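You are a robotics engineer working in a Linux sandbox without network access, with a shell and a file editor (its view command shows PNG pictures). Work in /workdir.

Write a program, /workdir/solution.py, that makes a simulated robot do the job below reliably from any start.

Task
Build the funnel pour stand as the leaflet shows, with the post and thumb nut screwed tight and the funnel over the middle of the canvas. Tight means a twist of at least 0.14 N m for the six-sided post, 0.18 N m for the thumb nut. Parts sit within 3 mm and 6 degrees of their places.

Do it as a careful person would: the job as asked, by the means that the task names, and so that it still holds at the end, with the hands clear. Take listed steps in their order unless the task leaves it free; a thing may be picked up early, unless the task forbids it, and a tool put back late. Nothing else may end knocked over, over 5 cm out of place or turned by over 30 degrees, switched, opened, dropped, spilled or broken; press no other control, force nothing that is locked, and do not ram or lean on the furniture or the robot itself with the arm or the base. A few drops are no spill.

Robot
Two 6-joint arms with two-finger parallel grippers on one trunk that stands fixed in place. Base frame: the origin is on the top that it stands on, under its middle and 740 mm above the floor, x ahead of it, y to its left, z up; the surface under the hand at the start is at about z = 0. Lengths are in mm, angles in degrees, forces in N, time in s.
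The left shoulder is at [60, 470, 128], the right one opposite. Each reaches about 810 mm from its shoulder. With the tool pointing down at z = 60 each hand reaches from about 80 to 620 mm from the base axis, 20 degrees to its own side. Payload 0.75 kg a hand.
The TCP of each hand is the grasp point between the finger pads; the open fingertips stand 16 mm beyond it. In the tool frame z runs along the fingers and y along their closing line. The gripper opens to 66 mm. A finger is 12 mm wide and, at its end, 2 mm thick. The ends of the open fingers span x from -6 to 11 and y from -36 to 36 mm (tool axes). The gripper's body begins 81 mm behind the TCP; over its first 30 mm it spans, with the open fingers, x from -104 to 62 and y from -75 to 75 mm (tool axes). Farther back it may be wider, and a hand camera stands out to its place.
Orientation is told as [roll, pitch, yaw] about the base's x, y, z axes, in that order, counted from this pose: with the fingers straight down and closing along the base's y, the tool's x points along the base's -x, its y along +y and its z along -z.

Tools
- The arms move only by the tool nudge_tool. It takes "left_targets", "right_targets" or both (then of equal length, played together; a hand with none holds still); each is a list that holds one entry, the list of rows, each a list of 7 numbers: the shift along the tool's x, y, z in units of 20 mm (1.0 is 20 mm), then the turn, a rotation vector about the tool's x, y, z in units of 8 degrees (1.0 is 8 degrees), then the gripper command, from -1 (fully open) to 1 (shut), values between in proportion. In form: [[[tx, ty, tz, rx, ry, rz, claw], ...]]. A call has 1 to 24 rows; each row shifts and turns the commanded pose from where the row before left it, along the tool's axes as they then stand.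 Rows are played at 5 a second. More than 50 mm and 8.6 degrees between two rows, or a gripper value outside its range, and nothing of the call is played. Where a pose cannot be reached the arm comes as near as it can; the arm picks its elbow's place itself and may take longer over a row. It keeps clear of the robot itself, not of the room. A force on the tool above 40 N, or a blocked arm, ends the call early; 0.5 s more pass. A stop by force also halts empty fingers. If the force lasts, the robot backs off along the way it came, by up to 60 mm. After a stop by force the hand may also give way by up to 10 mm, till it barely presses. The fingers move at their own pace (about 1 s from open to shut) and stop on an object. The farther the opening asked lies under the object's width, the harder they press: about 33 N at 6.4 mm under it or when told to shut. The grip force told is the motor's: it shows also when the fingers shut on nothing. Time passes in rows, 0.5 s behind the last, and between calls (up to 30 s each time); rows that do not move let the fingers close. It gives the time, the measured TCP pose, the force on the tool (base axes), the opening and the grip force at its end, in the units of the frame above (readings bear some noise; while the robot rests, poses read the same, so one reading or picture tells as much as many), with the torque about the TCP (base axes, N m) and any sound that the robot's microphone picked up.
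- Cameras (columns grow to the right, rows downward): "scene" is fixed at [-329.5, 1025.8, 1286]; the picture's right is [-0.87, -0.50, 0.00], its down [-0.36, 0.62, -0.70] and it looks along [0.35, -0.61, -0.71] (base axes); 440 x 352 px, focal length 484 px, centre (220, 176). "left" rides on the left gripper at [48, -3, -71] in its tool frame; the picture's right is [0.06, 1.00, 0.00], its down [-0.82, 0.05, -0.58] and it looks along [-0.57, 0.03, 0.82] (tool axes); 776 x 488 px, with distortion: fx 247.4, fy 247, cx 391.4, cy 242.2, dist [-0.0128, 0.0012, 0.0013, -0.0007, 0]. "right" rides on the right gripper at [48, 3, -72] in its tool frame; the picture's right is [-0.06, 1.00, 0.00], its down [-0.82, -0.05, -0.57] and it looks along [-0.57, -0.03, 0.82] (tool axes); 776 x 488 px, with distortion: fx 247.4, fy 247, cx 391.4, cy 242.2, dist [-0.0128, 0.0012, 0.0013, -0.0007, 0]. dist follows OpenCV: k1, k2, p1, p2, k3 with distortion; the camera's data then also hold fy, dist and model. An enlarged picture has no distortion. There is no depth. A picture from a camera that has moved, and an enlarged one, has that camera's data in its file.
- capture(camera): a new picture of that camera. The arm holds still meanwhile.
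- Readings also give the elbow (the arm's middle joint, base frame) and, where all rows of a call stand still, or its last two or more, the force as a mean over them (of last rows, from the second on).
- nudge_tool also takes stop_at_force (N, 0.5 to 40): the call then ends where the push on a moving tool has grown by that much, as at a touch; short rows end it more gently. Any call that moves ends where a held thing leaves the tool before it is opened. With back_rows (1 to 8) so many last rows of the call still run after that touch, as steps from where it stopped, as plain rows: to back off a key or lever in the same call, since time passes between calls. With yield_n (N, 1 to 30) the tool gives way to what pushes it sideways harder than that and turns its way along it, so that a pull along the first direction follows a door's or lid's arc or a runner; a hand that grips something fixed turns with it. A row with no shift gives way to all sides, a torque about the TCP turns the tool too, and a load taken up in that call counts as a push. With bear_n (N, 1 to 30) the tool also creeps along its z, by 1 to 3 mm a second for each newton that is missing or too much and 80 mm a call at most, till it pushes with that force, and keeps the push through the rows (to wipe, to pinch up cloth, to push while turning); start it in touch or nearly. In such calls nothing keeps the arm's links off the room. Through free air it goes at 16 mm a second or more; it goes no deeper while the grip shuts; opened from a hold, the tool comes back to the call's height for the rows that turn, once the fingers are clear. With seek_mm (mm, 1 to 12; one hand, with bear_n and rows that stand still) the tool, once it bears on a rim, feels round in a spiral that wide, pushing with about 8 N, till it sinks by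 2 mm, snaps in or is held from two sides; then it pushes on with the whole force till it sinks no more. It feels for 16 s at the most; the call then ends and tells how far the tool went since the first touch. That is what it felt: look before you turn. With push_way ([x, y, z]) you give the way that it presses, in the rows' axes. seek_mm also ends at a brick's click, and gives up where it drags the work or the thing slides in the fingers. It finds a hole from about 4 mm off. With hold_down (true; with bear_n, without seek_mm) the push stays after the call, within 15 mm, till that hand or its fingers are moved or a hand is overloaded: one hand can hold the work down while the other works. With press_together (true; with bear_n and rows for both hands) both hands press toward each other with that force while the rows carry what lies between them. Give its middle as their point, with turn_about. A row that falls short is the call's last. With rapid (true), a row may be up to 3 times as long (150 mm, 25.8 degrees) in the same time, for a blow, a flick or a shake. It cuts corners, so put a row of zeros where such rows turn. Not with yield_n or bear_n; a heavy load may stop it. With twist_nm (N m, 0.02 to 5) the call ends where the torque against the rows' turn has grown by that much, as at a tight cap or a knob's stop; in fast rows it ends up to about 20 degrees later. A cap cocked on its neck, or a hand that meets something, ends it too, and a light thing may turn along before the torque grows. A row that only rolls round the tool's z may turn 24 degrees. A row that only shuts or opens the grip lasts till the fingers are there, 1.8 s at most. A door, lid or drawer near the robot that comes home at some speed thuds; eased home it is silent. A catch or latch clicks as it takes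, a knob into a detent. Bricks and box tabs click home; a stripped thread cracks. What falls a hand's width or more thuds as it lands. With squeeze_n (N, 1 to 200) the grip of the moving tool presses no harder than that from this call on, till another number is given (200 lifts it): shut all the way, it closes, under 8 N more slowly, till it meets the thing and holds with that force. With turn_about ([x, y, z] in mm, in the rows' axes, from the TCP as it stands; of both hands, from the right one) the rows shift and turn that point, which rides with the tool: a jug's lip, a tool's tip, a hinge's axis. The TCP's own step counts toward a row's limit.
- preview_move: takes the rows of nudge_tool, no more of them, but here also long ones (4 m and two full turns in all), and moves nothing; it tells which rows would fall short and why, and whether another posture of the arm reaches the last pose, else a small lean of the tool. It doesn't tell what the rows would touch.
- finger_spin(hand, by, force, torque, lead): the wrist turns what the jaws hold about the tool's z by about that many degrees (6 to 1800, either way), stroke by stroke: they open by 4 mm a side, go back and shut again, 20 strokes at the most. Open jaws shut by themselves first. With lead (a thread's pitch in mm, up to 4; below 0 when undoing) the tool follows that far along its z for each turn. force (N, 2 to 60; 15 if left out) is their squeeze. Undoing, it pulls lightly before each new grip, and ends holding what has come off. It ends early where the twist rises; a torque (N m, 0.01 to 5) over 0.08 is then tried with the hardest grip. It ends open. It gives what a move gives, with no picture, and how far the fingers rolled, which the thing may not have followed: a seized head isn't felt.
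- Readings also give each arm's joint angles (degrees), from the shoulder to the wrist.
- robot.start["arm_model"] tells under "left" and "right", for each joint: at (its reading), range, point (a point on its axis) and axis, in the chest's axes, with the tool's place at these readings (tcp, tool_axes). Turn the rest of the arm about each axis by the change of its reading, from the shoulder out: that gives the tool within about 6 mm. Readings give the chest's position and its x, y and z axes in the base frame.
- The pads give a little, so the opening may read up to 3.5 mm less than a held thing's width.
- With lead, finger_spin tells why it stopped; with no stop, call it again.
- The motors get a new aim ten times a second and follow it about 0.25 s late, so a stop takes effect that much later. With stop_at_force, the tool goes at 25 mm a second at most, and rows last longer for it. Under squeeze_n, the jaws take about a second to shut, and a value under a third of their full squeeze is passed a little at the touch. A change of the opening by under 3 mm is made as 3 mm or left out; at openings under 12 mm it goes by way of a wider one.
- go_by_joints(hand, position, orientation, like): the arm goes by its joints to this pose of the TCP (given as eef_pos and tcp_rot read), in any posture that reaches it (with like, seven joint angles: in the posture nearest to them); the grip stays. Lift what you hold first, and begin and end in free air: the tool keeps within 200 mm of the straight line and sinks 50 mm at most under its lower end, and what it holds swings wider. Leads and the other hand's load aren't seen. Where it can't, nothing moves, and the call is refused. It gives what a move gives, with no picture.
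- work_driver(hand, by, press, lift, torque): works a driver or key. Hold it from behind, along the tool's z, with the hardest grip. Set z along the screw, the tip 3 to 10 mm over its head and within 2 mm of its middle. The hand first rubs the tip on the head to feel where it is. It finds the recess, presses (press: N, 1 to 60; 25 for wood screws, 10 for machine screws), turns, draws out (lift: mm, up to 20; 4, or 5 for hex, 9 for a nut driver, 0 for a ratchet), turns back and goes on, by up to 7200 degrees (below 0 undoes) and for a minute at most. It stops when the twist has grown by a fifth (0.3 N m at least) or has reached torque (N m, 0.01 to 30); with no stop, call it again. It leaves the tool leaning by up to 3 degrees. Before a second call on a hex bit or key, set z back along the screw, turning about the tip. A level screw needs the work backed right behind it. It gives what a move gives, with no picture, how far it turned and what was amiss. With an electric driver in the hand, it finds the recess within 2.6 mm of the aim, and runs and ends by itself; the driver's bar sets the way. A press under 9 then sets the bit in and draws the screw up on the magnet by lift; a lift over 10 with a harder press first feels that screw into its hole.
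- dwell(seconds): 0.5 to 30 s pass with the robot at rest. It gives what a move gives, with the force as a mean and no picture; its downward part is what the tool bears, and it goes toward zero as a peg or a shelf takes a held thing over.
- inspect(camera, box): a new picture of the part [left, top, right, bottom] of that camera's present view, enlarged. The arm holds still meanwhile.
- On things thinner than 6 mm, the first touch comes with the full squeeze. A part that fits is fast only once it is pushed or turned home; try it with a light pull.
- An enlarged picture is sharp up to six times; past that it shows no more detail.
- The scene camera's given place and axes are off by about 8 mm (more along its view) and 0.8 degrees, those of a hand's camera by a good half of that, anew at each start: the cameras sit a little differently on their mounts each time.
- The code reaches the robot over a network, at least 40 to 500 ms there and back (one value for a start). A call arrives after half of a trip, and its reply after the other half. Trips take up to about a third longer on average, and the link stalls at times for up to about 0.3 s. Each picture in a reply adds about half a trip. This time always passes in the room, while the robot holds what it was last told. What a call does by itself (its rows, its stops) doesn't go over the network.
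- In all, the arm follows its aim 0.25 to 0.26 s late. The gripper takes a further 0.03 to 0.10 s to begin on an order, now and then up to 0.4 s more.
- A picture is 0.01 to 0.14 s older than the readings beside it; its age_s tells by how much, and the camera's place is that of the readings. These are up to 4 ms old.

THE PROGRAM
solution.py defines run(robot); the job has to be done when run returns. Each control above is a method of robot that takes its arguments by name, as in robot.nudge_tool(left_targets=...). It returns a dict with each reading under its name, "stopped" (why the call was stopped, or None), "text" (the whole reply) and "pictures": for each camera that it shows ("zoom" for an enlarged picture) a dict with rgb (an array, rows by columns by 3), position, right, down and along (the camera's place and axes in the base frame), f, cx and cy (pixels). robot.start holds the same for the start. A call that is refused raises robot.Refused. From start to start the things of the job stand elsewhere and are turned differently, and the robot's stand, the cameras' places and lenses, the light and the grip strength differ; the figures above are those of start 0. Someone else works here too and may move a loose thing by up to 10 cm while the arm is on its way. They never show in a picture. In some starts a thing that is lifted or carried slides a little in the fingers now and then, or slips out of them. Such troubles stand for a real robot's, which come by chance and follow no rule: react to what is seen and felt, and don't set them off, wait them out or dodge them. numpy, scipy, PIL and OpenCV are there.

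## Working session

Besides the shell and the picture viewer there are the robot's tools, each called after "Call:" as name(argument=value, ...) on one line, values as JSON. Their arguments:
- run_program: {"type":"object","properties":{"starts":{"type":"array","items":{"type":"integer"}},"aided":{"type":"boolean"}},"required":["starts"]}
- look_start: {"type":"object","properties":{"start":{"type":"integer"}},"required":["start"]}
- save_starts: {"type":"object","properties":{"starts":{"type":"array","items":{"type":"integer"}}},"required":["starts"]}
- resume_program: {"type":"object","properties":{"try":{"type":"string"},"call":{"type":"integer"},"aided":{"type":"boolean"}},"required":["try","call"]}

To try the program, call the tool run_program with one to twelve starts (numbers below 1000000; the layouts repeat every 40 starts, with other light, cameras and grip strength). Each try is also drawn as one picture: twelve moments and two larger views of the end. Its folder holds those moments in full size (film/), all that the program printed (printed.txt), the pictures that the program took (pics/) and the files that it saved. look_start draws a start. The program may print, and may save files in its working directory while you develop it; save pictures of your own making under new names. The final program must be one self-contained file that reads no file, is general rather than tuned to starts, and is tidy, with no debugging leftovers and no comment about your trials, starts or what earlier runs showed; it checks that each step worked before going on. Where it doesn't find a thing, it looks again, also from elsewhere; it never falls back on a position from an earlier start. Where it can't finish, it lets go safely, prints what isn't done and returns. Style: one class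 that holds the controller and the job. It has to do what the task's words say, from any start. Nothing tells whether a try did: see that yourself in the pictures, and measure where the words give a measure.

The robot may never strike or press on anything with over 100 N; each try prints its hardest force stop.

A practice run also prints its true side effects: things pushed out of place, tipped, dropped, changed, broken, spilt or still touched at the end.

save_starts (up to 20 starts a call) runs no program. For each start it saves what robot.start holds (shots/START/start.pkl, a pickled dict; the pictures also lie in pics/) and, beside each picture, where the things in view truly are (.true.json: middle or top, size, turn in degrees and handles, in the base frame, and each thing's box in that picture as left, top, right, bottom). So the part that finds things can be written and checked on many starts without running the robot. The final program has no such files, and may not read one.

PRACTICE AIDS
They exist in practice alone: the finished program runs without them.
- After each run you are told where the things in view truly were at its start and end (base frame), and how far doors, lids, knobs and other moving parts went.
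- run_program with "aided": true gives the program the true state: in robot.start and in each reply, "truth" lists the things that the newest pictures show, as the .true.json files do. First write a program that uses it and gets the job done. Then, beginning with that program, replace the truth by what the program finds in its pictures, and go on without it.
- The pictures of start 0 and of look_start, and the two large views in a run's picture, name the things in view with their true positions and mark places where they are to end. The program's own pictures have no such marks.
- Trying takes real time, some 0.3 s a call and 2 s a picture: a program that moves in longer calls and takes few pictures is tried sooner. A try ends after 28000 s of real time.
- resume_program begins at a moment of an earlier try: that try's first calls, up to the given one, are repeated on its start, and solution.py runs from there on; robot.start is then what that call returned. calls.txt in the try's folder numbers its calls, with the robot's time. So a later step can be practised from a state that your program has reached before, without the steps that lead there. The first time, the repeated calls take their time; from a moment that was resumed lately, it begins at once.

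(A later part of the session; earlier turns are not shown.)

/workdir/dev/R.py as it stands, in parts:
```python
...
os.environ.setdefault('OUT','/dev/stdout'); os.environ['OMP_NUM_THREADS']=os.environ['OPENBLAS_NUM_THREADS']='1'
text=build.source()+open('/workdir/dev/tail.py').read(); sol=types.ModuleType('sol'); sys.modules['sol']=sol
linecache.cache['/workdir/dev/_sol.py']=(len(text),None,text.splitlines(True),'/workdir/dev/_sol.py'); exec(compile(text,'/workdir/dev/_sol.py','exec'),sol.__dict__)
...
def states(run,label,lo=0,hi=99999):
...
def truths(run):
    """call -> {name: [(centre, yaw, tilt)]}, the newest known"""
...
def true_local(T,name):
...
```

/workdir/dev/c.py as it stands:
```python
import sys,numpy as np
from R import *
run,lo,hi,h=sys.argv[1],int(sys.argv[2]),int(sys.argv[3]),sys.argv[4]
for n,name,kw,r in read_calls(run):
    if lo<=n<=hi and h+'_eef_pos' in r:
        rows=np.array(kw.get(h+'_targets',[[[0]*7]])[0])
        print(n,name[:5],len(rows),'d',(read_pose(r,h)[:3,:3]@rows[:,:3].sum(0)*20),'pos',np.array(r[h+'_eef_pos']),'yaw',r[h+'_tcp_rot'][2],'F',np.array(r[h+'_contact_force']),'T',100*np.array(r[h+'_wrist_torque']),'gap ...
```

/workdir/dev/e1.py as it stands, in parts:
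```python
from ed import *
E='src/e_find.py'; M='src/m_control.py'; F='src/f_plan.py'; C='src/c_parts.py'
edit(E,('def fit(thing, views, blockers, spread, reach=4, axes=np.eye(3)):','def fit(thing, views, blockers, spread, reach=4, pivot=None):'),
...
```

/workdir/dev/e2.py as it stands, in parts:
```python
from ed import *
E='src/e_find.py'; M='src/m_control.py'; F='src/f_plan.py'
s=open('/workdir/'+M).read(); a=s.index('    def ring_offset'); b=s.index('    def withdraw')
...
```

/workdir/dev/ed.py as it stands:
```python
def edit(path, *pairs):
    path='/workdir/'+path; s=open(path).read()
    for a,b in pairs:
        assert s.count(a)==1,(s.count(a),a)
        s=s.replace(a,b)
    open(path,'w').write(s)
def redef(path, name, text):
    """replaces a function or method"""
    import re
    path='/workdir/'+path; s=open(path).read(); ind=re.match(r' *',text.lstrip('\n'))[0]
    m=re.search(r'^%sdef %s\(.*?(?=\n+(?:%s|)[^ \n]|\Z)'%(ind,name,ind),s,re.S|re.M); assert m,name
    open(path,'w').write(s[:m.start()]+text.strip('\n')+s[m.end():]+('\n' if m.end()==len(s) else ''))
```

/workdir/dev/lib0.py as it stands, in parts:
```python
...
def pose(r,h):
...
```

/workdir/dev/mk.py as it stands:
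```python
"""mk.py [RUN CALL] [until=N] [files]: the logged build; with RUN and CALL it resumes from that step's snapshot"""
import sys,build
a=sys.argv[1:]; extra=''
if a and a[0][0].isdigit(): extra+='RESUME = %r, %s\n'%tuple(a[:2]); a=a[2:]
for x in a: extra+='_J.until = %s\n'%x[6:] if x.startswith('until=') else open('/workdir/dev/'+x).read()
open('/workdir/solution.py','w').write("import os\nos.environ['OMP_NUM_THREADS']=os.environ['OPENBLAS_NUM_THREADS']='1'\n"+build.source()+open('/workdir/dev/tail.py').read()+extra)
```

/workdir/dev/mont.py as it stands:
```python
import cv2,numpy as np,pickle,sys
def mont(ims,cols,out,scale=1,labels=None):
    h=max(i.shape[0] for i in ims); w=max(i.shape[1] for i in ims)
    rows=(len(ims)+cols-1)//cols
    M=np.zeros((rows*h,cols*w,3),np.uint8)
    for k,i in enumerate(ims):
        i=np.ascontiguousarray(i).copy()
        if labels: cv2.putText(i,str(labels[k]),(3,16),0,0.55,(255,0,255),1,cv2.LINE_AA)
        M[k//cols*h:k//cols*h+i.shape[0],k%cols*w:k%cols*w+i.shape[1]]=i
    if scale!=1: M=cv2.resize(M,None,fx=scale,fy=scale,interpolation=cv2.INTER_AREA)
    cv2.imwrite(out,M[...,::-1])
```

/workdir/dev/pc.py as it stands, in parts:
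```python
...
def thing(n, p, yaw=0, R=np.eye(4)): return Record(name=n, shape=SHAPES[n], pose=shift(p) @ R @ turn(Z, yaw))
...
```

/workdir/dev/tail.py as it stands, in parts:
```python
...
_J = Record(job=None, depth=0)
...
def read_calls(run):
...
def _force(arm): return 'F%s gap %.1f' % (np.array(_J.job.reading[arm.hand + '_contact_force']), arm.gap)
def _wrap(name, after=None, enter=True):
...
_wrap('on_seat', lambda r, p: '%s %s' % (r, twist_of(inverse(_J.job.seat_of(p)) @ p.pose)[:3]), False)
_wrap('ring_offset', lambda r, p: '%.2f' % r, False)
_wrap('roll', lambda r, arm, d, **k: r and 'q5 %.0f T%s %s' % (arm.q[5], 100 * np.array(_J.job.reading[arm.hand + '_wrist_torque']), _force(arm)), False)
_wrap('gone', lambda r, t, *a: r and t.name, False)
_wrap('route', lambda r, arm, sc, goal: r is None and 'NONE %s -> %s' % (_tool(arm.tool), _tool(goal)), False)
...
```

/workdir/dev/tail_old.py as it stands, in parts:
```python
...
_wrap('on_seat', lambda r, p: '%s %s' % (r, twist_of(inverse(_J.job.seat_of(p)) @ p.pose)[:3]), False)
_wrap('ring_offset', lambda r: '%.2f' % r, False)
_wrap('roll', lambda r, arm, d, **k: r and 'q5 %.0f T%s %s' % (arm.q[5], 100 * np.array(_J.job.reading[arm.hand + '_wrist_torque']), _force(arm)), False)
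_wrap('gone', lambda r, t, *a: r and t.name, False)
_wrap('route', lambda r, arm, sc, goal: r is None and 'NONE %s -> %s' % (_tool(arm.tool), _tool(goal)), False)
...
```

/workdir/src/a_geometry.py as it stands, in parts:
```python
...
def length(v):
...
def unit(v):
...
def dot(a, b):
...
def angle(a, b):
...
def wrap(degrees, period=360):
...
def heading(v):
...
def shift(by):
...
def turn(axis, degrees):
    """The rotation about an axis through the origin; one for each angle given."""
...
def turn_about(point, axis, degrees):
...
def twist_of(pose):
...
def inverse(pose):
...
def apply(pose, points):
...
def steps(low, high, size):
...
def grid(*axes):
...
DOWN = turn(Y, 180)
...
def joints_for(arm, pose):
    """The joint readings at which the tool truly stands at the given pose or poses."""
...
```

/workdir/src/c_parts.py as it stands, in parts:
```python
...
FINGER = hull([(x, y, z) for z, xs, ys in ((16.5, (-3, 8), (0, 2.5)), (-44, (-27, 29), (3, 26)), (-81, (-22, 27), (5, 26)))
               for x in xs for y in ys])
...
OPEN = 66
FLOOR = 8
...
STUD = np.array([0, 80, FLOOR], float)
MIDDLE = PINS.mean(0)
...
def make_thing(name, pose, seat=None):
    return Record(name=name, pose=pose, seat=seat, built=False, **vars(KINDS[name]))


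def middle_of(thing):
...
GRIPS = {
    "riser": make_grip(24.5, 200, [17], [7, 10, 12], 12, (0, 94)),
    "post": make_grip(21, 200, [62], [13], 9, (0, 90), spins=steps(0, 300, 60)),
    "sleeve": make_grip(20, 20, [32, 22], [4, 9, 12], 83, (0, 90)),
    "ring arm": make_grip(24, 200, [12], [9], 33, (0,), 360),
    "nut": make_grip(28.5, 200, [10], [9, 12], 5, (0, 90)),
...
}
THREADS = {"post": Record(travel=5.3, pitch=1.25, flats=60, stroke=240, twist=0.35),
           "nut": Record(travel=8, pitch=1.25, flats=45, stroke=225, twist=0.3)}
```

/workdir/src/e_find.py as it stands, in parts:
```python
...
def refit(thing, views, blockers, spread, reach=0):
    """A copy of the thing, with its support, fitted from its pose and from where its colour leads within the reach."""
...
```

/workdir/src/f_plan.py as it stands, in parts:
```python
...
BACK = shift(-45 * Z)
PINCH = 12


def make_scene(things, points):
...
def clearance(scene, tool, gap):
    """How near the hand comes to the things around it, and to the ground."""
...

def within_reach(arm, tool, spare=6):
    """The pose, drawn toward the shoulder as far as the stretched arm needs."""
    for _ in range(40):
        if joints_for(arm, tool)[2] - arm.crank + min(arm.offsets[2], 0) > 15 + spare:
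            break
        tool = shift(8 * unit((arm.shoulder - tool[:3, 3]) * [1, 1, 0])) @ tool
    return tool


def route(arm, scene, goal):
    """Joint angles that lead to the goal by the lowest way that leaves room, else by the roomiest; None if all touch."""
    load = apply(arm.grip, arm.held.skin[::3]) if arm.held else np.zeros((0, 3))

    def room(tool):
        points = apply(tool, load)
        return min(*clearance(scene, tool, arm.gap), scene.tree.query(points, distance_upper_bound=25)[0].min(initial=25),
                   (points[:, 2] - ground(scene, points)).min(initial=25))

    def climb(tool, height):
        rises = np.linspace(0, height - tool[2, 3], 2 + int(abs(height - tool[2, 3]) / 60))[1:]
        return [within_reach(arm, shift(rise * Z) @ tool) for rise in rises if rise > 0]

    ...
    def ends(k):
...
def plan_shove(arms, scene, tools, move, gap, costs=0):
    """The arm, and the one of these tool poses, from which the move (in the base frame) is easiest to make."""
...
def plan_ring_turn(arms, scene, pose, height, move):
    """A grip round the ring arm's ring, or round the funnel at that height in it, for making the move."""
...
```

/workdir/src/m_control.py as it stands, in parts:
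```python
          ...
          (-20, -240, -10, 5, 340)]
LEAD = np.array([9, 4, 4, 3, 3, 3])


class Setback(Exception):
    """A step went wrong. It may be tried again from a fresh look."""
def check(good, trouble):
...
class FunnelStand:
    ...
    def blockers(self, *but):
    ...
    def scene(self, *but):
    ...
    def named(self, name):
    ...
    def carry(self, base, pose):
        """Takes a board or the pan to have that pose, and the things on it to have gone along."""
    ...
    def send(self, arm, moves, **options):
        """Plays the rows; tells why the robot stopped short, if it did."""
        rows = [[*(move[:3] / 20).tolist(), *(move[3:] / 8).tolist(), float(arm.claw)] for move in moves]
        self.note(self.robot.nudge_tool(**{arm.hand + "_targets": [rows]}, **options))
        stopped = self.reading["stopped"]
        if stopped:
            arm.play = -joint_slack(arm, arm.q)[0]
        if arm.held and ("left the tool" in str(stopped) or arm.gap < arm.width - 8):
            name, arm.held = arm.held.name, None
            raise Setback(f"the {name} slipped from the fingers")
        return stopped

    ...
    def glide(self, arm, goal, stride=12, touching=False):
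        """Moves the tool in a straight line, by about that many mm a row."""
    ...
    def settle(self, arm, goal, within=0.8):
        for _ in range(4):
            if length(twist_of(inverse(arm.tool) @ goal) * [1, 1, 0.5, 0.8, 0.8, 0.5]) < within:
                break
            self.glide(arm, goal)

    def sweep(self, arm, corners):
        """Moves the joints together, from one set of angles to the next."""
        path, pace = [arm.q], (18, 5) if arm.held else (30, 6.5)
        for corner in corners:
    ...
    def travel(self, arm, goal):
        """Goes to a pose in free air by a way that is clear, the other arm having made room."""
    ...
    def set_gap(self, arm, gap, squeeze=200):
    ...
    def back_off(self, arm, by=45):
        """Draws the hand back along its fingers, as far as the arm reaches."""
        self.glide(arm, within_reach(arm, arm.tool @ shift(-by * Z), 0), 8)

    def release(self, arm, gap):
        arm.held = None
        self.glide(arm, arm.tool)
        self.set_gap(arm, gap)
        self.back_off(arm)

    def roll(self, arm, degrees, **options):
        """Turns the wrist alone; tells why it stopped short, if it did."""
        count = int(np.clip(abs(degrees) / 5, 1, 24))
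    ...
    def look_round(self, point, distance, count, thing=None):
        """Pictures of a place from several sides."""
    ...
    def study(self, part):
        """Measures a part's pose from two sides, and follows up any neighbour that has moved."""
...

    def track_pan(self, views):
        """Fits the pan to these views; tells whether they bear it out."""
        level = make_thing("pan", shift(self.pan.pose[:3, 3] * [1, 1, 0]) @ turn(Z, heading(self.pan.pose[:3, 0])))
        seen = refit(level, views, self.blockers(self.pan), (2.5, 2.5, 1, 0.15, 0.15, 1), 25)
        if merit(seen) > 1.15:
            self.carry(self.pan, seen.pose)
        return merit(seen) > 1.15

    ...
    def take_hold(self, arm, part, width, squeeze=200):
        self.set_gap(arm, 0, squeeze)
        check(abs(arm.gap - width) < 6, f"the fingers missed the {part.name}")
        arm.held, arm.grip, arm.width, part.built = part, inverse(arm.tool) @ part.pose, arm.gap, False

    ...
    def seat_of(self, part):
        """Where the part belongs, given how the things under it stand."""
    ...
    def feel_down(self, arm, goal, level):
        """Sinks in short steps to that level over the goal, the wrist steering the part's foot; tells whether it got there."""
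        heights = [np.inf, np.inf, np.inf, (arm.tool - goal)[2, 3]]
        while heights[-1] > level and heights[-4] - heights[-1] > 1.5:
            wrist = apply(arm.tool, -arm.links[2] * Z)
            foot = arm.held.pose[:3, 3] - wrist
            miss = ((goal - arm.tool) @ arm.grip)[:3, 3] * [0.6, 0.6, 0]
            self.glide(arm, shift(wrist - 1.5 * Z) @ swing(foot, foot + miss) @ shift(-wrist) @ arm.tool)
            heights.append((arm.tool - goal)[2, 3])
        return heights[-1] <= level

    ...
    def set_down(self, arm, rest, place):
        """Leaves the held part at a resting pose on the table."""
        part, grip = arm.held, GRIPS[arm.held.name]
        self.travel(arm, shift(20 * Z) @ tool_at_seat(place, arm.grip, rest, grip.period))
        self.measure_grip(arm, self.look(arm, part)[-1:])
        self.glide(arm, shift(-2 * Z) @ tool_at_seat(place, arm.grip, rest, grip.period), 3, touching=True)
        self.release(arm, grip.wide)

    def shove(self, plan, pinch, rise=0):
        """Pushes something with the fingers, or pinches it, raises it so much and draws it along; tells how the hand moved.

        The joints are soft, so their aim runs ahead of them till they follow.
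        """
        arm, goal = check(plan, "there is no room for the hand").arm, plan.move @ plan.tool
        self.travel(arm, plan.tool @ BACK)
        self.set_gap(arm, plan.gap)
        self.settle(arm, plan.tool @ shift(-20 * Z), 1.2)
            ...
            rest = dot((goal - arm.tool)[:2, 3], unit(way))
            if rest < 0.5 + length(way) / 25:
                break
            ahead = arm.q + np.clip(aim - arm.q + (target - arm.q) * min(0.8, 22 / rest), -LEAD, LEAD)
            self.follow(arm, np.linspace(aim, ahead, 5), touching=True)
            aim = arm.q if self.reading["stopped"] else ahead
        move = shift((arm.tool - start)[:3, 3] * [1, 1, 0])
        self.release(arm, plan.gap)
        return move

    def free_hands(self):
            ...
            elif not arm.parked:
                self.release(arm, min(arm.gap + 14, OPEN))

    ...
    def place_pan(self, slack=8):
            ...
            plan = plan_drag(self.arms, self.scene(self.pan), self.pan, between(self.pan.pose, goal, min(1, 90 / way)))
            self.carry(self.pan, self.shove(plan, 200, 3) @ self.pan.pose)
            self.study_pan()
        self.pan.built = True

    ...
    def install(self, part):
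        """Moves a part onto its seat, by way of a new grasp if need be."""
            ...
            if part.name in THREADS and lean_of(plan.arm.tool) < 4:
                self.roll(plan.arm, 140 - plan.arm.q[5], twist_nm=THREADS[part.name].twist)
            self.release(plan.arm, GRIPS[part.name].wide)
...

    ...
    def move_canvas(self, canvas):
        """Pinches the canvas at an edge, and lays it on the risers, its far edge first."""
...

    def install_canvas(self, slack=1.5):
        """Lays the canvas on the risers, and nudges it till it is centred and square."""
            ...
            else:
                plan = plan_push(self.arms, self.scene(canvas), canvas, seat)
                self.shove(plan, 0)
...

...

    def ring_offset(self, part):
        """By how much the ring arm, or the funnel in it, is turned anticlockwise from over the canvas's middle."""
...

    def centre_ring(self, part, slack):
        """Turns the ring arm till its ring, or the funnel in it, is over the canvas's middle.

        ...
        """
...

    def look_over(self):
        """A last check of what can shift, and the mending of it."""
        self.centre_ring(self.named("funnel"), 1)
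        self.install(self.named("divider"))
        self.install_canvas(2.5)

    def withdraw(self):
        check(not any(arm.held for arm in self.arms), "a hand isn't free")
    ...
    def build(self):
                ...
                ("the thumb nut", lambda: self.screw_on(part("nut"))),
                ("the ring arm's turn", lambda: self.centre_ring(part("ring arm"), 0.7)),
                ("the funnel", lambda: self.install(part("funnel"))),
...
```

```bash
cd /workdir/dev; python3 c.py 032_start39 62 92 left | cut -c1-170; python3 - <<'E'
from R import *
for n,nm,kw,r in read_calls('032_start39'):
    if n in (73,): print(n,kw.keys(),r['text'])
E
```

```text
62 nudge 2 d [2.5 2.5 6.4] pos [416.8  42.3  42.6] yaw 91.8 F [-3.   1.3 -3.4] T [-10. -29.   4.] gap 23.6 
63 nudge 2 d [0.  1.5 4.5] pos [418.2  43.5  43. ] yaw 92.3 F [ 6.6 -7.5 -2.7] T [ -4. -25.   3.] gap 23.6 
64 nudge 2 d [-2.6 -0.9 -0. ] pos [417.7  44.6  42.9] yaw 92.1 F [  9.7 -10.4  -3.8] T [-29. -18.   6.] gap 23.6 
65 nudge 5 d [ -1.7  -6.3 -34. ] pos [415.5  39.9  20.7] yaw 91.9 F [-11.1  13.7   2.9] T [20. 18. -5.] gap 23.6 
66 nudge 2 d [ 3.4 -2.8 18.6] pos [417.4  36.9  22.8] yaw 91.9 F [ 5.3 -5.7 -7.1] T [-19. -28.   4.] gap 23.6 
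67 nudge 2 d [-0.3  2.5  0.9] pos [416.6  37.9  25.2] yaw 91.8 F [ 7.2 -7.  -5.7] T [-17. -29.   2.] gap 23.6 
68 nudge 2 d [0. 0. 0.] pos [415.5  37.2  26.4] yaw 91.9 F [ 14.  -14.1   0. ] T [ 40.  25. -10.] gap 3.8 
69 nudge 5 d [-22.7  -8.8   5.9] pos [413.5  41.   26.4] yaw 92.9 F [ 20.7 -16.9  -6.6] T [-18.   2.   5.] gap 3.8 
70 nudge 5 d [-20.5  -9.5  -0.6] pos [410.2  45.7  26.5] yaw 93.9 F [ 28.  -17.9  -5.2] T [30.  3. 10.] gap 3.8 
71 nudge 5 d [-19.8  -9.9  -0.7] pos [401.1  46.   26.8] yaw 93.7 F [ 27.3 -12.1  -9. ] T [20. -9. 19.] gap 3.8 
72 nudge 5 d [-19.7 -10.3  -0.9] pos [387.7  39.5  27.1] yaw 92.5 F [25.5 -8.7 -3.9] T [ 0. -7.  8.] gap 3.8 
73 nudge 5 d [-20.   -9.5  -0.8] pos [359.1  17.7  31.3] yaw 90.7 F [ 4.3 -6.3  1.6] T [ 32. 100.  -6.] gap 0.0 stopped in row 1 (left hand): the held thing left the tool
74 nudge 5 d [-19.9  -8.7  15.4] pos [357.9  21.6  31.1] yaw 90.9 F [ 21.7 -23.2  -9.3] T [35. 95. 14.] gap 0.0 
75 nudge 5 d [-21.   -6.8  -4.5] pos [355.9  25.2  31.2] yaw 90.6 F [ 24.9 -18.5  -6.8] T [ 8. 95. 24.] gap 0.0 
76 nudge 5 d [-20.8  -7.1 -18.9] pos [355.5  25.8  31.6] yaw 90.4 F [14.2  3.2  0.3] T [-56.  43.  34.] gap 0.0 
77 nudge 5 d [-18.3 -10.7  -4.8] pos [355.4  24.5  31.5] yaw 91.1 F [  9.8 -13.4   3.1] T [35. 80. -5.] gap 0.0 stopped in row 5 (left hand): the arm was blocked; the com
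78 nudge 5 d [-19.1 -11.5   0.2] pos [355.5  25.   31.6] yaw 91.7 F [ 6.6 -2.7 -2.3] T [-32.  58.  25.] gap 0.0 
79 nudge 5 d [-18.6 -10.1  -4.5] pos [355.4  25.5  31.6] yaw 90.8 F [11.   1.5  1.5] T [-27.  63.  34.] gap 0.0 
80 nudge 5 d [-18.3 -10.7  -4.4] pos [355.4  25.9  31.7] yaw 90.3 F [17.   1.9  5.4] T [-13.  82.  27.] gap 0.0 
81 nudge 5 d [-17.1 -12.6  -2.7] pos [355.2  24.6  31.5] yaw 90.7 F [  9.2 -13.6   3.5] T [32. 67. -1.] gap 0.0 stopped in row 5 (left hand): the arm was blocked; the com
82 nudge 5 d [-19.  -11.5   0.2] pos [355.2  25.   31.6] yaw 91.2 F [ 5.7 -0.1 -2.6] T [-26.  21.  13.] gap 0.0 
83 nudge 2 d [18.1 10.8  4.5] pos [355.2  24.6  31.5] yaw 91.4 F [ 3.9 -7.  -5.2] T [-19.  32.   8.] gap 0.0 
84 nudge 2 d [0. 0. 0.] pos [365.3  29.7  31.5] yaw 93.9 F [ 5.6 -2.3 -1.3] T [ 1. 50.  9.] gap 23.2 
85 nudge 7 d [ 5.9  8.5 59.8] pos [360.6  38.9  36.2] yaw 93.4 F [ 0.8 -1.9 -3.4] T [  2.  65. -11.] gap 23.6 stopped in row 6 (left hand): the force on the tool passed i
86 nudge 2 d [ 1.  -1.2  4.4] pos [360.6  39.   35.7] yaw 93.6 F [-1.9  1.1 -7.7] T [-19.  26.   1.] gap 23.6 
87 nudge 2 d [0. 0. 0.] pos [365.7  42.9  33.5] yaw 95.3 F [ 4.3 -3.5 -3.5] T [20. 66.  7.] gap 37.0 
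88 nudge 7 d [ 5.9  6.9 60.1] pos [362.8  48.4  44.8] yaw 94.8 F [-1.1  1.9  2.3] T [11. 20.  0.] gap 37.6 stopped in row 6 (left hand): the force on the tool passed its 
89 nudge 2 d [ 0.9 -1.2  4.3] pos [362.6  47.3  43.9] yaw 94.6 F [ 3.9 -5.   1.5] T [ 2. 17. -2.] gap 37.6 
90 nudge 2 d [0. 0. 0.] pos [363.   47.8  43.7] yaw 94.5 F [-0.4  0.9  0.5] T [-11.   2.   0.] gap 51.6 
91 nudge 7 d [ 4.6  7.8 59.7] pos [363.7  57.3  89.3] yaw 94.6 F [ 1.5 -1.7 -7.3] T [-30. -12.   4.] gap 51.6 
92 nudge 6 d [-58.2 -15.3 116. ] pos [310.8  46.1 208.6] yaw 93.6 F [ 0.5 -0.3 -7.2] T [-33.  -8.  -6.] gap 51.6 
73 dict_keys(['left_targets']) t: 145.9
left_eef_pos: [359.1, 17.7, 31.3]
left_tcp_rot: [2.1, 11.2, 90.7]
left_contact_force: [4.3, -6.3, 1.6]
left_wrist_torque: [0.32, 1.0, -0.06]
left_finger_gap: 0.0
left_grasp_force: 28.0
left_joint angles: [53.5, 38.0, 0.0, 71.7, 9.3, 62.7, 140.2]
left_elbow: [197.9, 284.0, 328.0]
right_eef_pos: [192.6, -342.0, 261.5]
right_tcp_rot: [2.8, 2.2, 3.2]
right_contact_force: [-1.2, -0.8, -1.3]
right_wrist_torque: [0.08, -0.03, 0.01]
right_finger_gap: 66.0
right_grasp_force: 0.0
right_joint angles: [40.2, -32.7, 0.0, 113.5, 3.6, 99.3, 37.5]
right_elbow: [-26.0, -542.1, 413.0]
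left joints allow a turn about the tool's z of: [310.0, -30.0]
chest position: [-0.0, 0.1, 128.0]
chest axes: [[1.0, 0.0, 0.0], [0.0, 1.0, 0.0], [0.0, 0.0, 1.0]]
stopped in row 1 (left hand): the held thing left the tool; the commanded pose is now the measured one
```

```bash
cd /workdir/dev; cp -r ../src ../src_032; python3 - <<'E'
from ed import *
M='src/m_control.py'; F='src/f_plan.py'
edit(M,('''        if arm.held and ("left the tool" in str(stopped) or arm.gap < arm.width - 8):
            name, arm.held = arm.held.name, None
            raise Setback(f"the {name} slipped from the fingers")
''','''        if "left the tool" in str(stopped) or arm.held and arm.gap < arm.width - 8:
            part, arm.held = arm.held, None
            if part:
                part.pose = shift((FLOOR - apply(part.pose, part.skin)[:, 2].min()) * Z) @ part.pose
            raise Setback(f"the {arm.hand} hand lost its hold")
'''),
('''                break
            self.glide(arm, goal)

    def sweep''','''                break
            self.glide(arm, goal)
            check(length((arm.tool - goal)[:3, 3]) < 14, f"something is in the {arm.hand} hand's way")

    def sweep'''),
('''        heights = [np.inf, np.inf, np.inf, (arm.tool - goal)[2, 3]]
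        while heights[-1] > level and heights[-4] - heights[-1] > 1.5:''',
'''        heights = 7 * [np.inf] + [(arm.tool - goal)[2, 3]]
        while heights[-1] > level and heights[-8 if heights[-1] > level + 7 else -6] - heights[-1] > 1.5:'''),
('''            self.carry(self.pan, self.shove(plan, 200, 3) @ self.pan.pose)
''','''            self.carry(self.pan, self.shove(plan, 200, 3) @ self.pan.pose)
            self.release(plan.arm, plan.gap)
'''),
('''        move = shift((arm.tool - start)[:3, 3] * [1, 1, 0])
        self.release(arm, plan.gap)
        return move
''','''        return shift((arm.tool - start)[:3, 3] * [1, 1, 0])
'''),
('''            if rest < 0.5 + length(way) / 25:
                break''','''            if rest < 0.15 + length(way) / 25:
                break'''),
('''            aim = arm.q if self.reading["stopped"] else ahead
''','''            check(arm.gap > 1, f"the {arm.hand} hand lost its hold")
            aim = arm.q if self.reading["stopped"] else ahead
'''),
('''                self.roll(plan.arm, 140 - plan.arm.q[5], twist_nm=THREADS[part.name].twist)''',
'''                self.roll(plan.arm, 140 - plan.arm.q[5], twist_nm=FIRM)'''),
('''            self.glide(arm, shift(-2 * Z)''','''            self.glide(arm, shift(-2 * Z)''') if 0 else ('LEAD = np.array([9, 4, 4, 3, 3, 3])','''LEAD = np.array([9, 4, 4, 3, 3, 3])
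FIRM, TIGHT = 0.22, 0.29'''),
('''("the ring arm's turn", lambda: self.centre_ring(part("ring arm"), 0.7)),''','''("the ring arm's turn", lambda: self.centre_ring(0.5)),'''),
('''                self.release(arm, min(arm.gap + 14, OPEN))''','''                self.release(arm, min(arm.gap + 20, OPEN))'''),
)
redef(M,'release','''
    def release(self, arm, gap):
        """Lets go, to that opening or as much wider as there is room for, and draws back."""
        arm.held = None
        self.glide(arm, arm.tool)
        self.set_gap(arm, widest_gap(self.scene(), arm.tool, gap))
        self.back_off(arm)
''')
redef(M,'install_canvas','''
    def install_canvas(self, slack=0.8):
        """Lays the canvas on the risers, if it isn't there, and centres it."""
        canvas = self.named("canvas")
        for _ in range(4):
            if not canvas.built:
                self.study(canvas)
            if self.on_risers(canvas) and self.centre_canvas(canvas, slack):
                return
            self.move_canvas(canvas)
        raise Setback("the canvas doesn't stay on the risers")

    def on_risers(self, canvas):
        miss = (canvas.pose - self.seat_of(canvas))[:3, 3]
        canvas.built = length(miss[:2]) < 30 and abs(miss[2]) < 4
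        return canvas.built

    def centre_canvas(self, canvas, slack):
        """Nudges the canvas till it is centred and square; tells whether it is still on the risers.

        A push that fell short is made that much longer the next time.
        """
        beyond, side = np.zeros(4), None
        for attempt in range(12):
            self.gauge(canvas)
            if not self.on_risers(canvas):
                return False
            seat = self.seat_of(canvas)
            canvas.pose = canvas.pose @ turn(Z, 180 * round(heading((inverse(seat) @ canvas.pose)[:3, 0]) / 180))
            miss, gaps = twist_of(inverse(seat) @ canvas.pose), standing_out(canvas.pose, seat)
            if length(miss[:2]) < slack + attempt / 8 and abs(miss[5]) < 2:
                return True
            if side is not None:
                beyond[side] += np.clip(0.8 * gaps[side].mean(), -2, 2)
            side = gaps.max(1).argmax()
            plan = plan_push(self.arms, self.scene(canvas), seat @ SIDES[side], gaps[side].max() + 6, beyond[side])
            self.shove(plan, 0)
            canvas.pose = shift(gaps[side].mean() * unit(plan.move[:3, 3])) @ canvas.pose
            self.release(plan.arm, plan.gap)
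        raise Setback("the canvas won't come to its place")
''')
redef(M,'tighten','''
    def snug(self, arm):
        """Turns the wrist on in small steps till it bears the twist of a tight part; tells whether it came near that."""
        start, twists_felt = arm.q[5], [0]
        while twists_felt[-1] < TIGHT and arm.q[5] < start + 25 and len(twists_felt) < 20:
            self.send(arm, np.outer([1, 0, 0, 0], [0, 0, 0, 0, 0, 0.5 + 5 * (TIGHT - twists_felt[-1])]))
            twists_felt.append(-dot(self.reading[arm.hand + "_wrist_torque"], arm.tool[:3, 2]))
        return max(twists_felt) > TIGHT - 0.04

    def tighten(self, part):
        """Screws a part down stroke by stroke till it is tight. The fingers open while they still bear the twist."""
        thread, grip, home = THREADS[part.name], GRIPS[part.name], self.seat_of(part)
        above, near = np.clip(part.pose[2, 3] - home[2, 3], 0, thread.travel), part.facing is not None
        facings = (part.facing if near else heading(part.pose[:3, 0])) + np.arange(0, 360, thread.flats)
        tools = shift(home[:3, 3]) @ turn(Z, facings) @ grip.plain
        arm = min(self.arms, key=lambda arm: length(arm.shoulder - home[:3, 3]) - 25 * (arm is self.right))
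        tool = tools[abs(joints_for(arm, tools)[:, 5] + 125).argmin()]
        self.travel(arm, within_reach(arm, shift((above + 25) * Z) @ tool, 0))
        self.set_gap(arm, 48)
        for _ in range(int(2 * 360 * thread.travel / thread.pitch / thread.stroke)):
            self.settle(arm, shift(above * Z) @ tool)
            self.set_gap(arm, 0)
            check(abs(arm.gap - grip.width) < 6, f"the fingers missed the {part.name}")
            start = arm.q[5]
            tight = (near or self.roll(arm, thread.stroke, twist_nm=FIRM)) and self.snug(arm)
            facing, near = heading(arm.tool[:3, 0]), False
            self.set_gap(arm, 48)
            if tight:
                part.pose, part.facing = shift(home[:3, 3]) @ turn(Z, facing), facing
                self.release(arm, 48)
                return
            above = max(above - (arm.q[5] - start) / 360 * thread.pitch, 0)
            self.glide(arm, shift(5 * Z) @ arm.tool)
            self.roll(arm, -thread.flats * round((arm.q[5] + 125) / thread.flats))
            tool = shift(home[:3, 3]) @ turn(Z, heading(arm.tool[:3, 0]) + 180) @ grip.plain
        raise Setback(f"the {part.name} doesn't come tight")
''')
redef(M,'ring_offset','''
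    def ring_offset(self):
        """By how much the ring, or the funnel in it, is turned anticlockwise from over the canvas's middle."""
        ring, funnel, canvas = map(self.named, ("ring arm", "funnel", "canvas"))
        self.gauge(ring, *[funnel] * funnel.built)
        foot = self.seat_of(ring)[:3, 3]
        centre = funnel.pose[:3, 3] - ring.pose[:3, 3] if funnel.built else ring.pose[:3, 0]
        return wrap(heading(centre) - heading((canvas.pose + self.seat_of(canvas))[:3, 3] / 2 - foot))
''')
redef(M,'centre_ring','''
    def centre_ring(self, slack):
        """Turns the ring arm till its ring, or the funnel in it, is over the canvas's middle.

        A clockwise turn keeps the nut tight. After one the other way, tightening the nut drags the arm back a bit.
        """
        ring = self.named("ring arm")
        riders = [thing for thing in map(self.named, ("ring arm", "funnel", "divider")) if thing.built]
        for attempt in range(6):
            offset = self.ring_offset()
            if abs(offset) < slack + attempt / 10:
                return
            move = turn_about(ring.pose[:3, 3], Z, 8 * (offset < 0) + 0.3 - offset)
            plan = plan_ring_turn(self.arms, self.scene(*riders), ring.pose, 20 if len(riders) > 1 else 5, move)
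            self.shove(plan, 15)
            for rider in riders:
                rider.pose = move @ rider.pose
            self.release(plan.arm, plan.gap)
            self.tighten(self.named("nut"))
        raise Setback("the ring arm won't come over the canvas's middle")
''')
redef(M,'look_over','''
    def look_over(self):
        """A last check of what can shift, and the mending of it."""
        self.install_canvas(1.6)
        self.centre_ring(0.9)
        self.install(self.named("divider"))
''')
edit(M,('''    def track_pan(self, views):''','''    def gauge(self, *parts):
        """Measures built parts finely against the pan, in one look from above, taking them to be level."""
        views = self.look_round(middle_of(parts[0]), 130 + 1.3 * parts[0].shape.radius, 1, parts[0])
        steady = self.track_pan(views)
        for part in parts:
            level = shift([*part.pose[:2, 3], self.seat_of(part)[2, 3]]) @ turn(Z, heading(part.pose[:3, 0]))
            seen = refit(make_thing(part.name, level), views, self.blockers(part), (1.5, 1.5, 0.5, 0.1, 0.1, 1.5), 7)
            if steady and seen.score[0] > 0.45:
                part.pose = seen.pose
            else:
                self.study(part)

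    def track_pan(self, views):'''))
redef(F,'within_reach','''
def within_reach(arm, tool, spare=6):
    """The pose, leant outward and then drawn toward the shoulder as far as the stretched arm needs."""
    for step in range(48):
        if joints_for(arm, tool)[2] - arm.crank + min(arm.offsets[2], 0) > 15 + spare:
            break
        inward = unit((arm.shoulder - tool[:3, 3]) * [1, 1, 0])
        tool = (turn_about(tool[:3, 3], np.cross(Z, inward), 2) if step < 8 else shift(8 * inward)) @ tool
    return tool


def widest_gap(scene, tool, gap):
    """How far beyond that gap the fingers can open, and draw back, without coming near anything."""
    def room(gap):
        return min(5, *clearance(scene, tool, gap), *clearance(scene, tool @ BACK, gap))

    least = room(gap) - 0.3
    while gap < OPEN and room(gap + 3) > least:
        gap = min(gap + 3, OPEN)
    return gap
''')
redef(F,'plan_push','''
def standing_out(pose, goal):
    """How far each side of the canvas stands out from the goal, at two points."""
    return np.array([apply(inverse(goal @ side) @ pose @ side, [-30 * Y, 30 * Y])[:, 0] for side in SIDES])


def plan_push(arms, scene, side, start, beyond):
    """Two open fingertips that push from so far outside of where a side of the canvas belongs to so far beyond it."""
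    spin, lean = grid((180, 0), steps(0, 45, 15)).reshape(-1, 2).T
    tools = shift(7 * Z) @ turn(Y, lean) @ turn(Z, spin) @ DOWN @ shift(-16 * Z)
    edges = np.linspace(*FINGER.ends.swapaxes(0, 1), 120).reshape(-1, 3)
    fronts = np.array([points[points[:, 2] < 16, 0].min() for points in (apply(tool, edges) for tool in tools)])
    tools = side @ shift(np.outer(start - fronts, X)) @ tools
    return plan_shove(arms, scene, tools, shift(-(start + beyond) * side[:3, 0]), 56, spin == 0)
''')
edit(F,('PINCH = 12\n','PINCH = 12\nSIDES = turn(Z, steps(0, 270, 90)) @ shift([(75, 0, 0), (50, 0, 0)] * 2)\n'))
edit('src/c_parts.py',('seat=seat, built=False,','seat=seat, built=False, facing=None,'),(', twist=0.35',''),(', twist=0.3)',')'))
edit(M,('''        arm.held, arm.grip, arm.width, part.built = part, inverse(arm.tool) @ part.pose, arm.gap, False''',
'''        arm.held, arm.grip, arm.width = part, inverse(arm.tool) @ part.pose, arm.gap
        part.built, part.facing = False, None'''))
edit('dev/tail.py',("_wrap('ring_offset', lambda r, p: '%.2f' % r, False)","""_wrap('ring_offset', lambda r: '%.2f' % r, False)
_wrap('gauge', lambda r, *ps: ' | '.join('%s %s' % (p.name, twist_of(inverse(_J.job.seat_of(p)) @ p.pose)[[0, 1, 2, 5]]) for p in ps) + ' %.2f' % _J.refit.score[0], False)
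_wrap('snug', lambda r, arm: '%s q5 %.0f T %.2f %s' % (r, arm.q[5], -dot(_J.job.reading[arm.hand + '_wrist_torque'], arm.tool[:3, 2]), _force(arm)), False)"""),
("_wrap('roll', lambda r, arm, d, **k: r and 'q5 %.0f T%s %s' % (arm.q[5], 100 * np.array(_J.job.reading[arm.hand + '_wrist_torque']), _force(arm)), False)\n",""))
E
cat > y1.py <<'E'
from R import *
# gauge on recorded first views of canvas / ring studies
for run in ['032_start%d'%s for s in (36,0,18,39,1,24)]:
    T=truths(run)
    for J,(a,k) in states(run,'detect',250):
        part,views=a[0],a[1]
        if part.name in('canvas','ring arm','funnel') and len(views)<=4 and length((part.pose-J.seat_of(part))[:2,3])<30:
            out=[]
            for vs in (views[:2],views[2:]):
                if not vs: continue
                J.look_round=lambda *a: vs
                J.study=lambda p: out.append('FAIL')
                p0=part.pose.copy(); sol._J.depth=0
                sol.log=lambda *a:None
                ps=[part] if part.name!='funnel' else [J.named('ring arm'),part]
                for p in ps: p.facing=None
                J.gauge(*ps)
                out.append('%s %s %.2f el%.0f'%(apply(inverse(J.pan.pose),part.pose[:3,3])[:2]-(MIDDLE if part.name!='ring arm' else STUD)[:2],'%.1f'%wrap(heading((inverse(J.pan.pose)@ps[0].pose)[:3,0]),90),sol._J.refit.score[0],angle(vs[0].eye-part.pose[:3,3],Z)))
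            nm=[n for n in T[J.n] if part.name in n][0]
            print(run,J.n,part.name,' | '.join(out),' true',true_local(T[J.n],nm))
E
python3 y1.py
```

```text
032_start36 325 canvas [ 3.1 -3.2] -0.7 0.81 el3 | [ 3.3 -1.6] -0.9 0.77 el51  true (array([59.4, 35.8]), -36.0)
032_start36 350 canvas [ 2.5 -0.2] -0.2 0.81 el1 | [ 2.8 -0.2] -0.1 0.83 el50  true (array([59.4, 35.8]), -36.0)
032_start36 368 canvas [ 0.2 -0.2] 0.3 0.84 el20 | [0.5 0.5] 0.3 0.77 el50  true (array([59.4, 35.8]), -36.0)
032_start36 569 ring arm [0.2 0.4] 9.2 0.78 el14 | [-1.5  2.8] 10.3 0.52 el38  true (array([ 9., 46.]), 10.0)
032_start36 704 ring arm [0.4 0.1] 8.9 0.83 el14 | [0.3 2.5] 9.0 0.83 el39  true (array([ 9., 46.]), 9.0)
032_start36 750 ring arm [0.3 0.6] 0.5 0.84 el14 | [0.4 2.7] 0.6 0.82 el37  true (array([ 1.2, 45.1]), 0.0)
032_start36 803 funnel [2.3 0.8] 1.1 0.62 el2 | [3.  1.7] 1.6 0.78 el30  true (array([2.2, 0.4]), 2.0)
032_start36 862 funnel [2.3 1.4] 1.5 0.70 el18 | [2.9 0.4] 1.2 0.78 el30  true (array([1.2, 0.5]), 2.0)
032_start36 878 canvas [ 0.3 -0.8] 0.3 0.83 el35 | [ 0.5 -0.4] 0.7 0.81 el35  true (array([59.3, 34.8]), -36.0)
032_start0 289 canvas [-0.9 -0.8] -0.8 0.68 el2 | [-1.5 -0.6] -0.9 0.77 el49  true (array([60.2, 36. ]), 30.0)
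032_start0 308 canvas [ 0.7 -0.9] -0.2 0.68 el1 | [-0.2 -0.6] -0.4 0.76 el50  true (array([60.2, 36. ]), 30.0)
032_start0 526 ring arm [-1.5  0.5] 7.3 0.70 el14 | [2.  0.2] 5.2 0.61 el28  true (array([ 6.3, 44.9]), 7.0)
032_start0 661 ring arm [0.3 0.5] 4.4 0.83 el16 | [0.3 1.2] 5.1 0.74 el48  true (array([ 4.3, 44.9]), 4.0)
032_start0 701 ring arm [0.3 0.5] -0.4 0.81 el15 | [0.2 0.2] -0.6 0.78 el40  true (array([ 0.3, 45. ]), -1.0)
032_start0 786 funnel [-1.1  0.4] -0.1 0.59 el1 | [-1.4  0.6] -0.4 0.74 el31  true (array([-1.4,  1. ]), 21.0)
032_start0 845 funnel [-1.3  0.6] -0.1 0.71 el18 | [-1.5  0.5] -0.6 0.67 el18  true (array([-1.4,  1. ]), 21.0)
032_start0 861 canvas [ 0.1 -1.4] -0.3 0.77 el35 | [ 0.3 -1.3] -0.6 0.76 el35  true (array([60.2, 36. ]), 29.0)
032_start18 317 canvas [2.6 0.2] -0.6 0.76 el2 | [2.5 0.4] -0.6 0.82 el51  true (array([-60.7,  35.2]), -18.0)
032_start18 339 canvas [2.1 0.3] -0.4 0.78 el2 | [2.1 0.5] -0.3 0.82 el50  true (array([-60.7,  35.2]), -18.0)
032_start18 359 canvas [0.8 0. ] 0.0 0.76 el2 | [0.7 0.4] 0.0 0.81 el50  true (array([-60.7,  35.2]), -18.0)
032_start18 556 ring arm [0.  0.3] 8.5 0.71 el5 | [-1.4 -0.3] 10.4 0.65 el37  true (array([ 9. , 44.2]), 9.0)
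032_start18 698 ring arm [ 0.4 -0.1] 6.4 0.81 el16 | [ 1.9 -0.2] 6.3 0.80 el51  true (array([ 7.1, 44.8]), 7.0)
032_start18 739 ring arm [0.2 0. ] 0.3 0.81 el31 | [ 0.4 -0.2] 0.4 0.75 el44  true (array([ 0.8, 44.6]), 1.0)
032_start18 792 funnel [ 0.1 -0.2] 0.3 0.59 el1 | [ 0.1 -0.1] 0.2 0.75 el30  true (array([ 0.6, -0.3]), 0.0)
032_start18 849 funnel [ 0.4 -0.9] 0.3 0.61 el1 | [ 1.4 -0.9] 0.4 0.87 el43  true (array([ 0.6, -0.3]), 0.0)
032_start18 865 canvas [1.4 0. ] -0.0 0.76 el35 | [ 0.8 -0.3] 0.2 0.83 el35  true (array([-60.7,  35.2]), -18.0)
032_start39 361 canvas [-2.2  2.3] 0.5 0.81 el2 | [-1.3  2.3] 0.5 0.77 el50  true (array([ 59.7, -36.1]), 38.0)
032_start39 380 canvas [-0.1  2.4] 0.2 0.78 el2 | [0.8 2.5] 0.2 0.76 el50  true (array([ 59.7, -36.1]), 38.0)
032_start39 588 ring arm [-0.  -0.8] 9.1 0.60 el32 | [-1.7  0.1] 10.2 0.61 el31  true (array([ 9.9, 45.2]), 8.0)
032_start39 731 ring arm [-0.3  0.6] 8.5 0.85 el16 | [ 0.7 -1.1] 8.3 0.72 el58  true (array([ 8.6, 45.2]), 8.0)
032_start39 768 ring arm [-0.2  0.5] 1.3 0.82 el14 | [0.8 1. ] 1.3 0.79 el39  true (array([ 0.5, 45.2]), 1.0)
032_start39 806 ring arm [0.  0.8] 1.8 0.82 el14 | [1.1 0.2] 1.6 0.78 el44  true (array([ 1.5, 45.3]), 2.0)
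032_start39 843 ring arm [-0.1  0.6] 0.3 0.82 el14 | [0.6 1.2] 0.3 0.80 el40  true (array([-0.5, 45.1]), 0.0)
032_start39 882 ring arm [0.  0.7] -0.0 0.81 el13 | [1.4 0.3] -0.2 0.77 el44  true (array([-0.5, 45.1]), 0.0)
032_start39 927 funnel [-1.3  0. ] -0.1 0.57 el1 | [-1. -2.] -0.4 0.74 el31  true (array([-1.9, -0.4]), 8.0)
032_start39 983 funnel [-0.8  0.1] -0.1 0.70 el18 | [-1.2 -1.2] -0.5 0.68 el18  true (array([-1.9, -0.4]), 8.0)
032_start39 999 canvas [-0.   2.2] 0.3 0.75 el35 | [0.2 2.7] 0.2 0.84 el35  true (array([ 59.9, -36.2]), 38.0)
032_start39 1014 funnel [-1.   0.2] -0.2 0.70 el18 | [-0.9 -1.7] -0.4 0.81 el31  true (array([-1.9, -0.4]), 8.0)
032_start39 1030 canvas [-0.   2.2] 0.3 0.81 el35 | [0.1 2.9] 0.1 0.86 el36  true (array([ 59.9, -36.2]), 38.0)
032_start39 1045 funnel [-1.4 -0.2] -0.1 0.68 el19 | [-0.6  0.2] -0.4 0.79 el31  true (array([-1.9, -0.4]), 8.0)
032_start39 1061 canvas [-0.1  2.6] 0.3 0.82 el35 | [-0.   2.4] 0.2 0.70 el50  true (array([ 59.9, -36.2]), 38.0)
032_start39 1076 funnel [-0.8 -0.3] 0.3 0.69 el18 | [-0.8 -1.6] -0.4 0.80 el31  true (array([-1.9, -0.4]), 8.0)
032_start39 1092 canvas [0.  2.3] 0.3 0.80 el35 | [0.1 2.8] 0.2 0.85 el36  true (array([ 59.9, -36.2]), 38.0)
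032_start39 1106 funnel FAIL | FAIL | [-0.1 13.5] 1.1 0.21 el14 | FAIL | FAIL | [-0.1 13.5] 1.1 0.21 el29  true (array([-1.9, -0.4]), 8.0)
032_start39 1106 funnel FAIL | FAIL | [-0.1 13.5] 1.1 0.21 el14 | FAIL | FAIL | [-0.1 13.5] 1.1 0.21 el29  true (array([-1.9, -0.4]), 8.0)
032_start39 1116 funnel FAIL | FAIL | [-0.1 13.5] 1.1 0.24 el27 | FAIL | FAIL | [-0.1 13.5] 1.1 0.24 el61  true (array([-1.9, -0.4]), 8.0)
032_start39 1125 funnel FAIL | FAIL | [-0.1 13.5] 1.1 0.18 el71 | FAIL | FAIL | [-0.1 13.5] 1.1 0.17 el27  true (array([-1.9, -0.4]), 8.0)
032_start39 1136 funnel FAIL | FAIL | [-0.1 13.5] 1.1 0.20 el52 | FAIL | FAIL | [-0.1 13.5] 1.1 0.17 el34  true (array([-1.9, -0.4]), 8.0)
032_start39 1147 funnel FAIL | FAIL | [-0.1 13.5] 1.1 0.00 el47 | FAIL | FAIL | [-0.1 13.5] 1.1 0.43 el68  true (array([-1.9, -0.4]), 8.0)
032_start39 1157 funnel FAIL | FAIL | [-0.1 13.5] 1.1 0.00 el50 | FAIL | FAIL | [-0.1 13.5] 1.1 0.00 el67  true (array([-1.9, -0.4]), 8.0)
032_start39 1167 funnel FAIL | FAIL | [-0.1 13.5] 1.1 0.00 el59 | FAIL | FAIL | [-0.1 13.5] 1.1 0.00 el54  true (array([-1.9, -0.4]), 8.0)
032_start39 1177 funnel FAIL | FAIL | [-0.1 13.5] 1.1 0.00 el62 | FAIL | FAIL | [-0.1 13.5] 1.1 0.00 el60  true (array([-1.9, -0.4]), 8.0)
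032_start39 1187 funnel FAIL | FAIL | [-0.1 13.5] 1.1 0.00 el63 | FAIL | FAIL | [-0.1 13.5] 1.1 0.00 el62  true (array([-1.9, -0.4]), 8.0)
032_start39 1197 funnel FAIL | FAIL | [-0.1 13.5] 1.1 0.00 el64 | FAIL | FAIL | [-0.1 13.5] 1.1 0.00 el65  true (array([-1.9, -0.4]), 8.0)
032_start1 358 canvas [-2.1  4.4] -0.4 0.80 el3 | [-1.1  4.4] -0.3 0.80 el50  true (array([-60. ,  36.8]), 8.0)
032_start1 379 canvas [-2.4  2.3] 0.3 0.75 el2 | [-1.7  2.4] 0.4 0.79 el50  true (array([-60. ,  36.8]), 8.0)
032_start1 399 canvas [-2.6  1.9] 0.2 0.75 el1 | [-1.8  1.9] 0.3 0.79 el50  true (array([-60. ,  36.8]), 8.0)
032_start1 418 canvas [-0.6  1.9] 0.1 0.70 el2 | [0.3 2. ] 0.2 0.79 el50  true (array([-60. ,  36.8]), 8.0)
032_start1 441 canvas [-0.7  1.6] 0.4 0.76 el2 | [-0.1  1.6] 0.6 0.80 el50  true (array([-60. ,  36.8]), 8.0)
032_start1 464 canvas [-0.8  1.5] 0.4 0.76 el2 | [0.1 1.5] 0.5 0.79 el50  true (array([-60. ,  36.8]), 8.0)
032_start1 485 canvas [-0.7  1.5] 0.4 0.69 el2 | [0.2 1.5] 0.5 0.79 el50  true (array([-60. ,  36.8]), 8.0)
032_start1 505 canvas [-0.7  1.5] 0.4 0.72 el2 | [0.1 1.5] 0.5 0.79 el50  true (array([-60. ,  36.8]), 8.0)
032_start1 525 canvas [-1.1  0.7] 0.3 0.75 el2 | [-0.3  0.8] 0.5 0.80 el49  true (array([-60. ,  36.8]), 8.0)
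032_start1 735 ring arm [ 0.4 -0.1] 8.4 0.64 el32 | [-2.1  0.7] 9.5 0.62 el32  true (array([ 8.3, 44.8]), 9.0)
032_start1 873 ring arm [0.  0.1] 7.1 0.79 el16 | [ 0.8 -0.2] 7.0 0.75 el58  true (array([ 7.2, 45.7]), 8.0)
032_start1 921 ring arm [-0.2 -0.2] 0.1 0.78 el13 | [0.3 1. ] 0.1 0.79 el40  true (array([-0.4, 45. ]), 0.0)
032_start1 967 funnel [0.2 0.7] 0.1 0.64 el18 | [-0.3  1.7] -0.3 0.74 el31  true (array([-1.3,  0.8]), 11.0)
032_start1 1025 funnel [0.2 0.7] 0.2 0.69 el18 | [0.4 1.2] 0.4 0.70 el18  true (array([-0.3,  0.9]), 11.0)
032_start1 1041 canvas [-1.1  1.1] 0.6 0.76 el35 | [-1.1  1.5] 0.5 0.83 el35  true (array([-60. ,  36.8]), 8.0)
032_start24 438 canvas [-3.2  0.3] -1.0 0.70 el1 | [-3.6  0.5] -1.2 0.80 el50  true (array([60.2, 36. ]), 23.0)
032_start24 456 canvas [-0.9  0.9] -0.5 0.78 el21 | [-1.2  1.1] -0.6 0.75 el36  true (array([60.2, 36. ]), 23.0)
032_start24 791 ring arm [-0.2  0.4] 7.9 0.78 el15 | [-0.1 -3. ] 5.6 0.49 el57  true (array([ 8.4, 45.9]), 7.0)
032_start24 935 ring arm [-0.1  0.3] 7.6 0.80 el14 | [0.5 1.8] 7.6 0.76 el39  true (array([ 8.7, 45.7]), 8.0)
032_start24 967 ring arm [-0.2  0.4] 0.2 0.83 el15 | [-0.5 -0.1] 0.4 0.75 el57  true (array([ 0.7, 45. ]), 0.0)
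032_start24 1019 funnel [-0.2  1.1] 0.1 0.56 el1 | [0.3 1.1] 0.3 0.75 el31  true (array([0.2, 2. ]), -23.0)
032_start24 1075 funnel [-0.1  1.5] 0.2 0.67 el18 | [-0.3  2.1] -0.3 0.80 el30  true (array([0.2, 2. ]), -23.0)
032_start24 1091 canvas [-1.7  1.7] -0.8 0.80 el36 | [-1.6  2.2] -0.5 0.75 el35  true (array([59.5, 36.9]), 23.0)
```

```bash
cd /workdir/dev; python3 mk.py
timeout 300 python3 replay.py 032_start0 2>&1 | tail -12
```

```text
#75     take_hold riser in tool [-0.3  0.1 23.8] h30 F[ 3.1 -1.4  4.4] gap 22.4 
#76     insert left riser
#80       measure_grip in tool [-0.4 -0.1 24.6] axis [ -3.4  -0.5 -99.9] h32 0.62 
#80       track_pan True [205.8   5.8   0.8] t0 h-178 0.59/0.91 
#92       feel_down True foot [0.4 0.2 6.9] 
#93       lower True miss [ 0.6 -0.7 -0.4] F[ 0.1 -1.   7.7] gap 22.4 
#105    track_pan True [206.5   4.9  -0. ] t0 h-178 0.71/0.95 
#105    find riser [267.7  -4.4   8.4] t0 h75 0.81/0.02 
#105    on_seat True [-0.9  0.2  0.1] 
#105  STEP 4
#105  install riser
end of record
```

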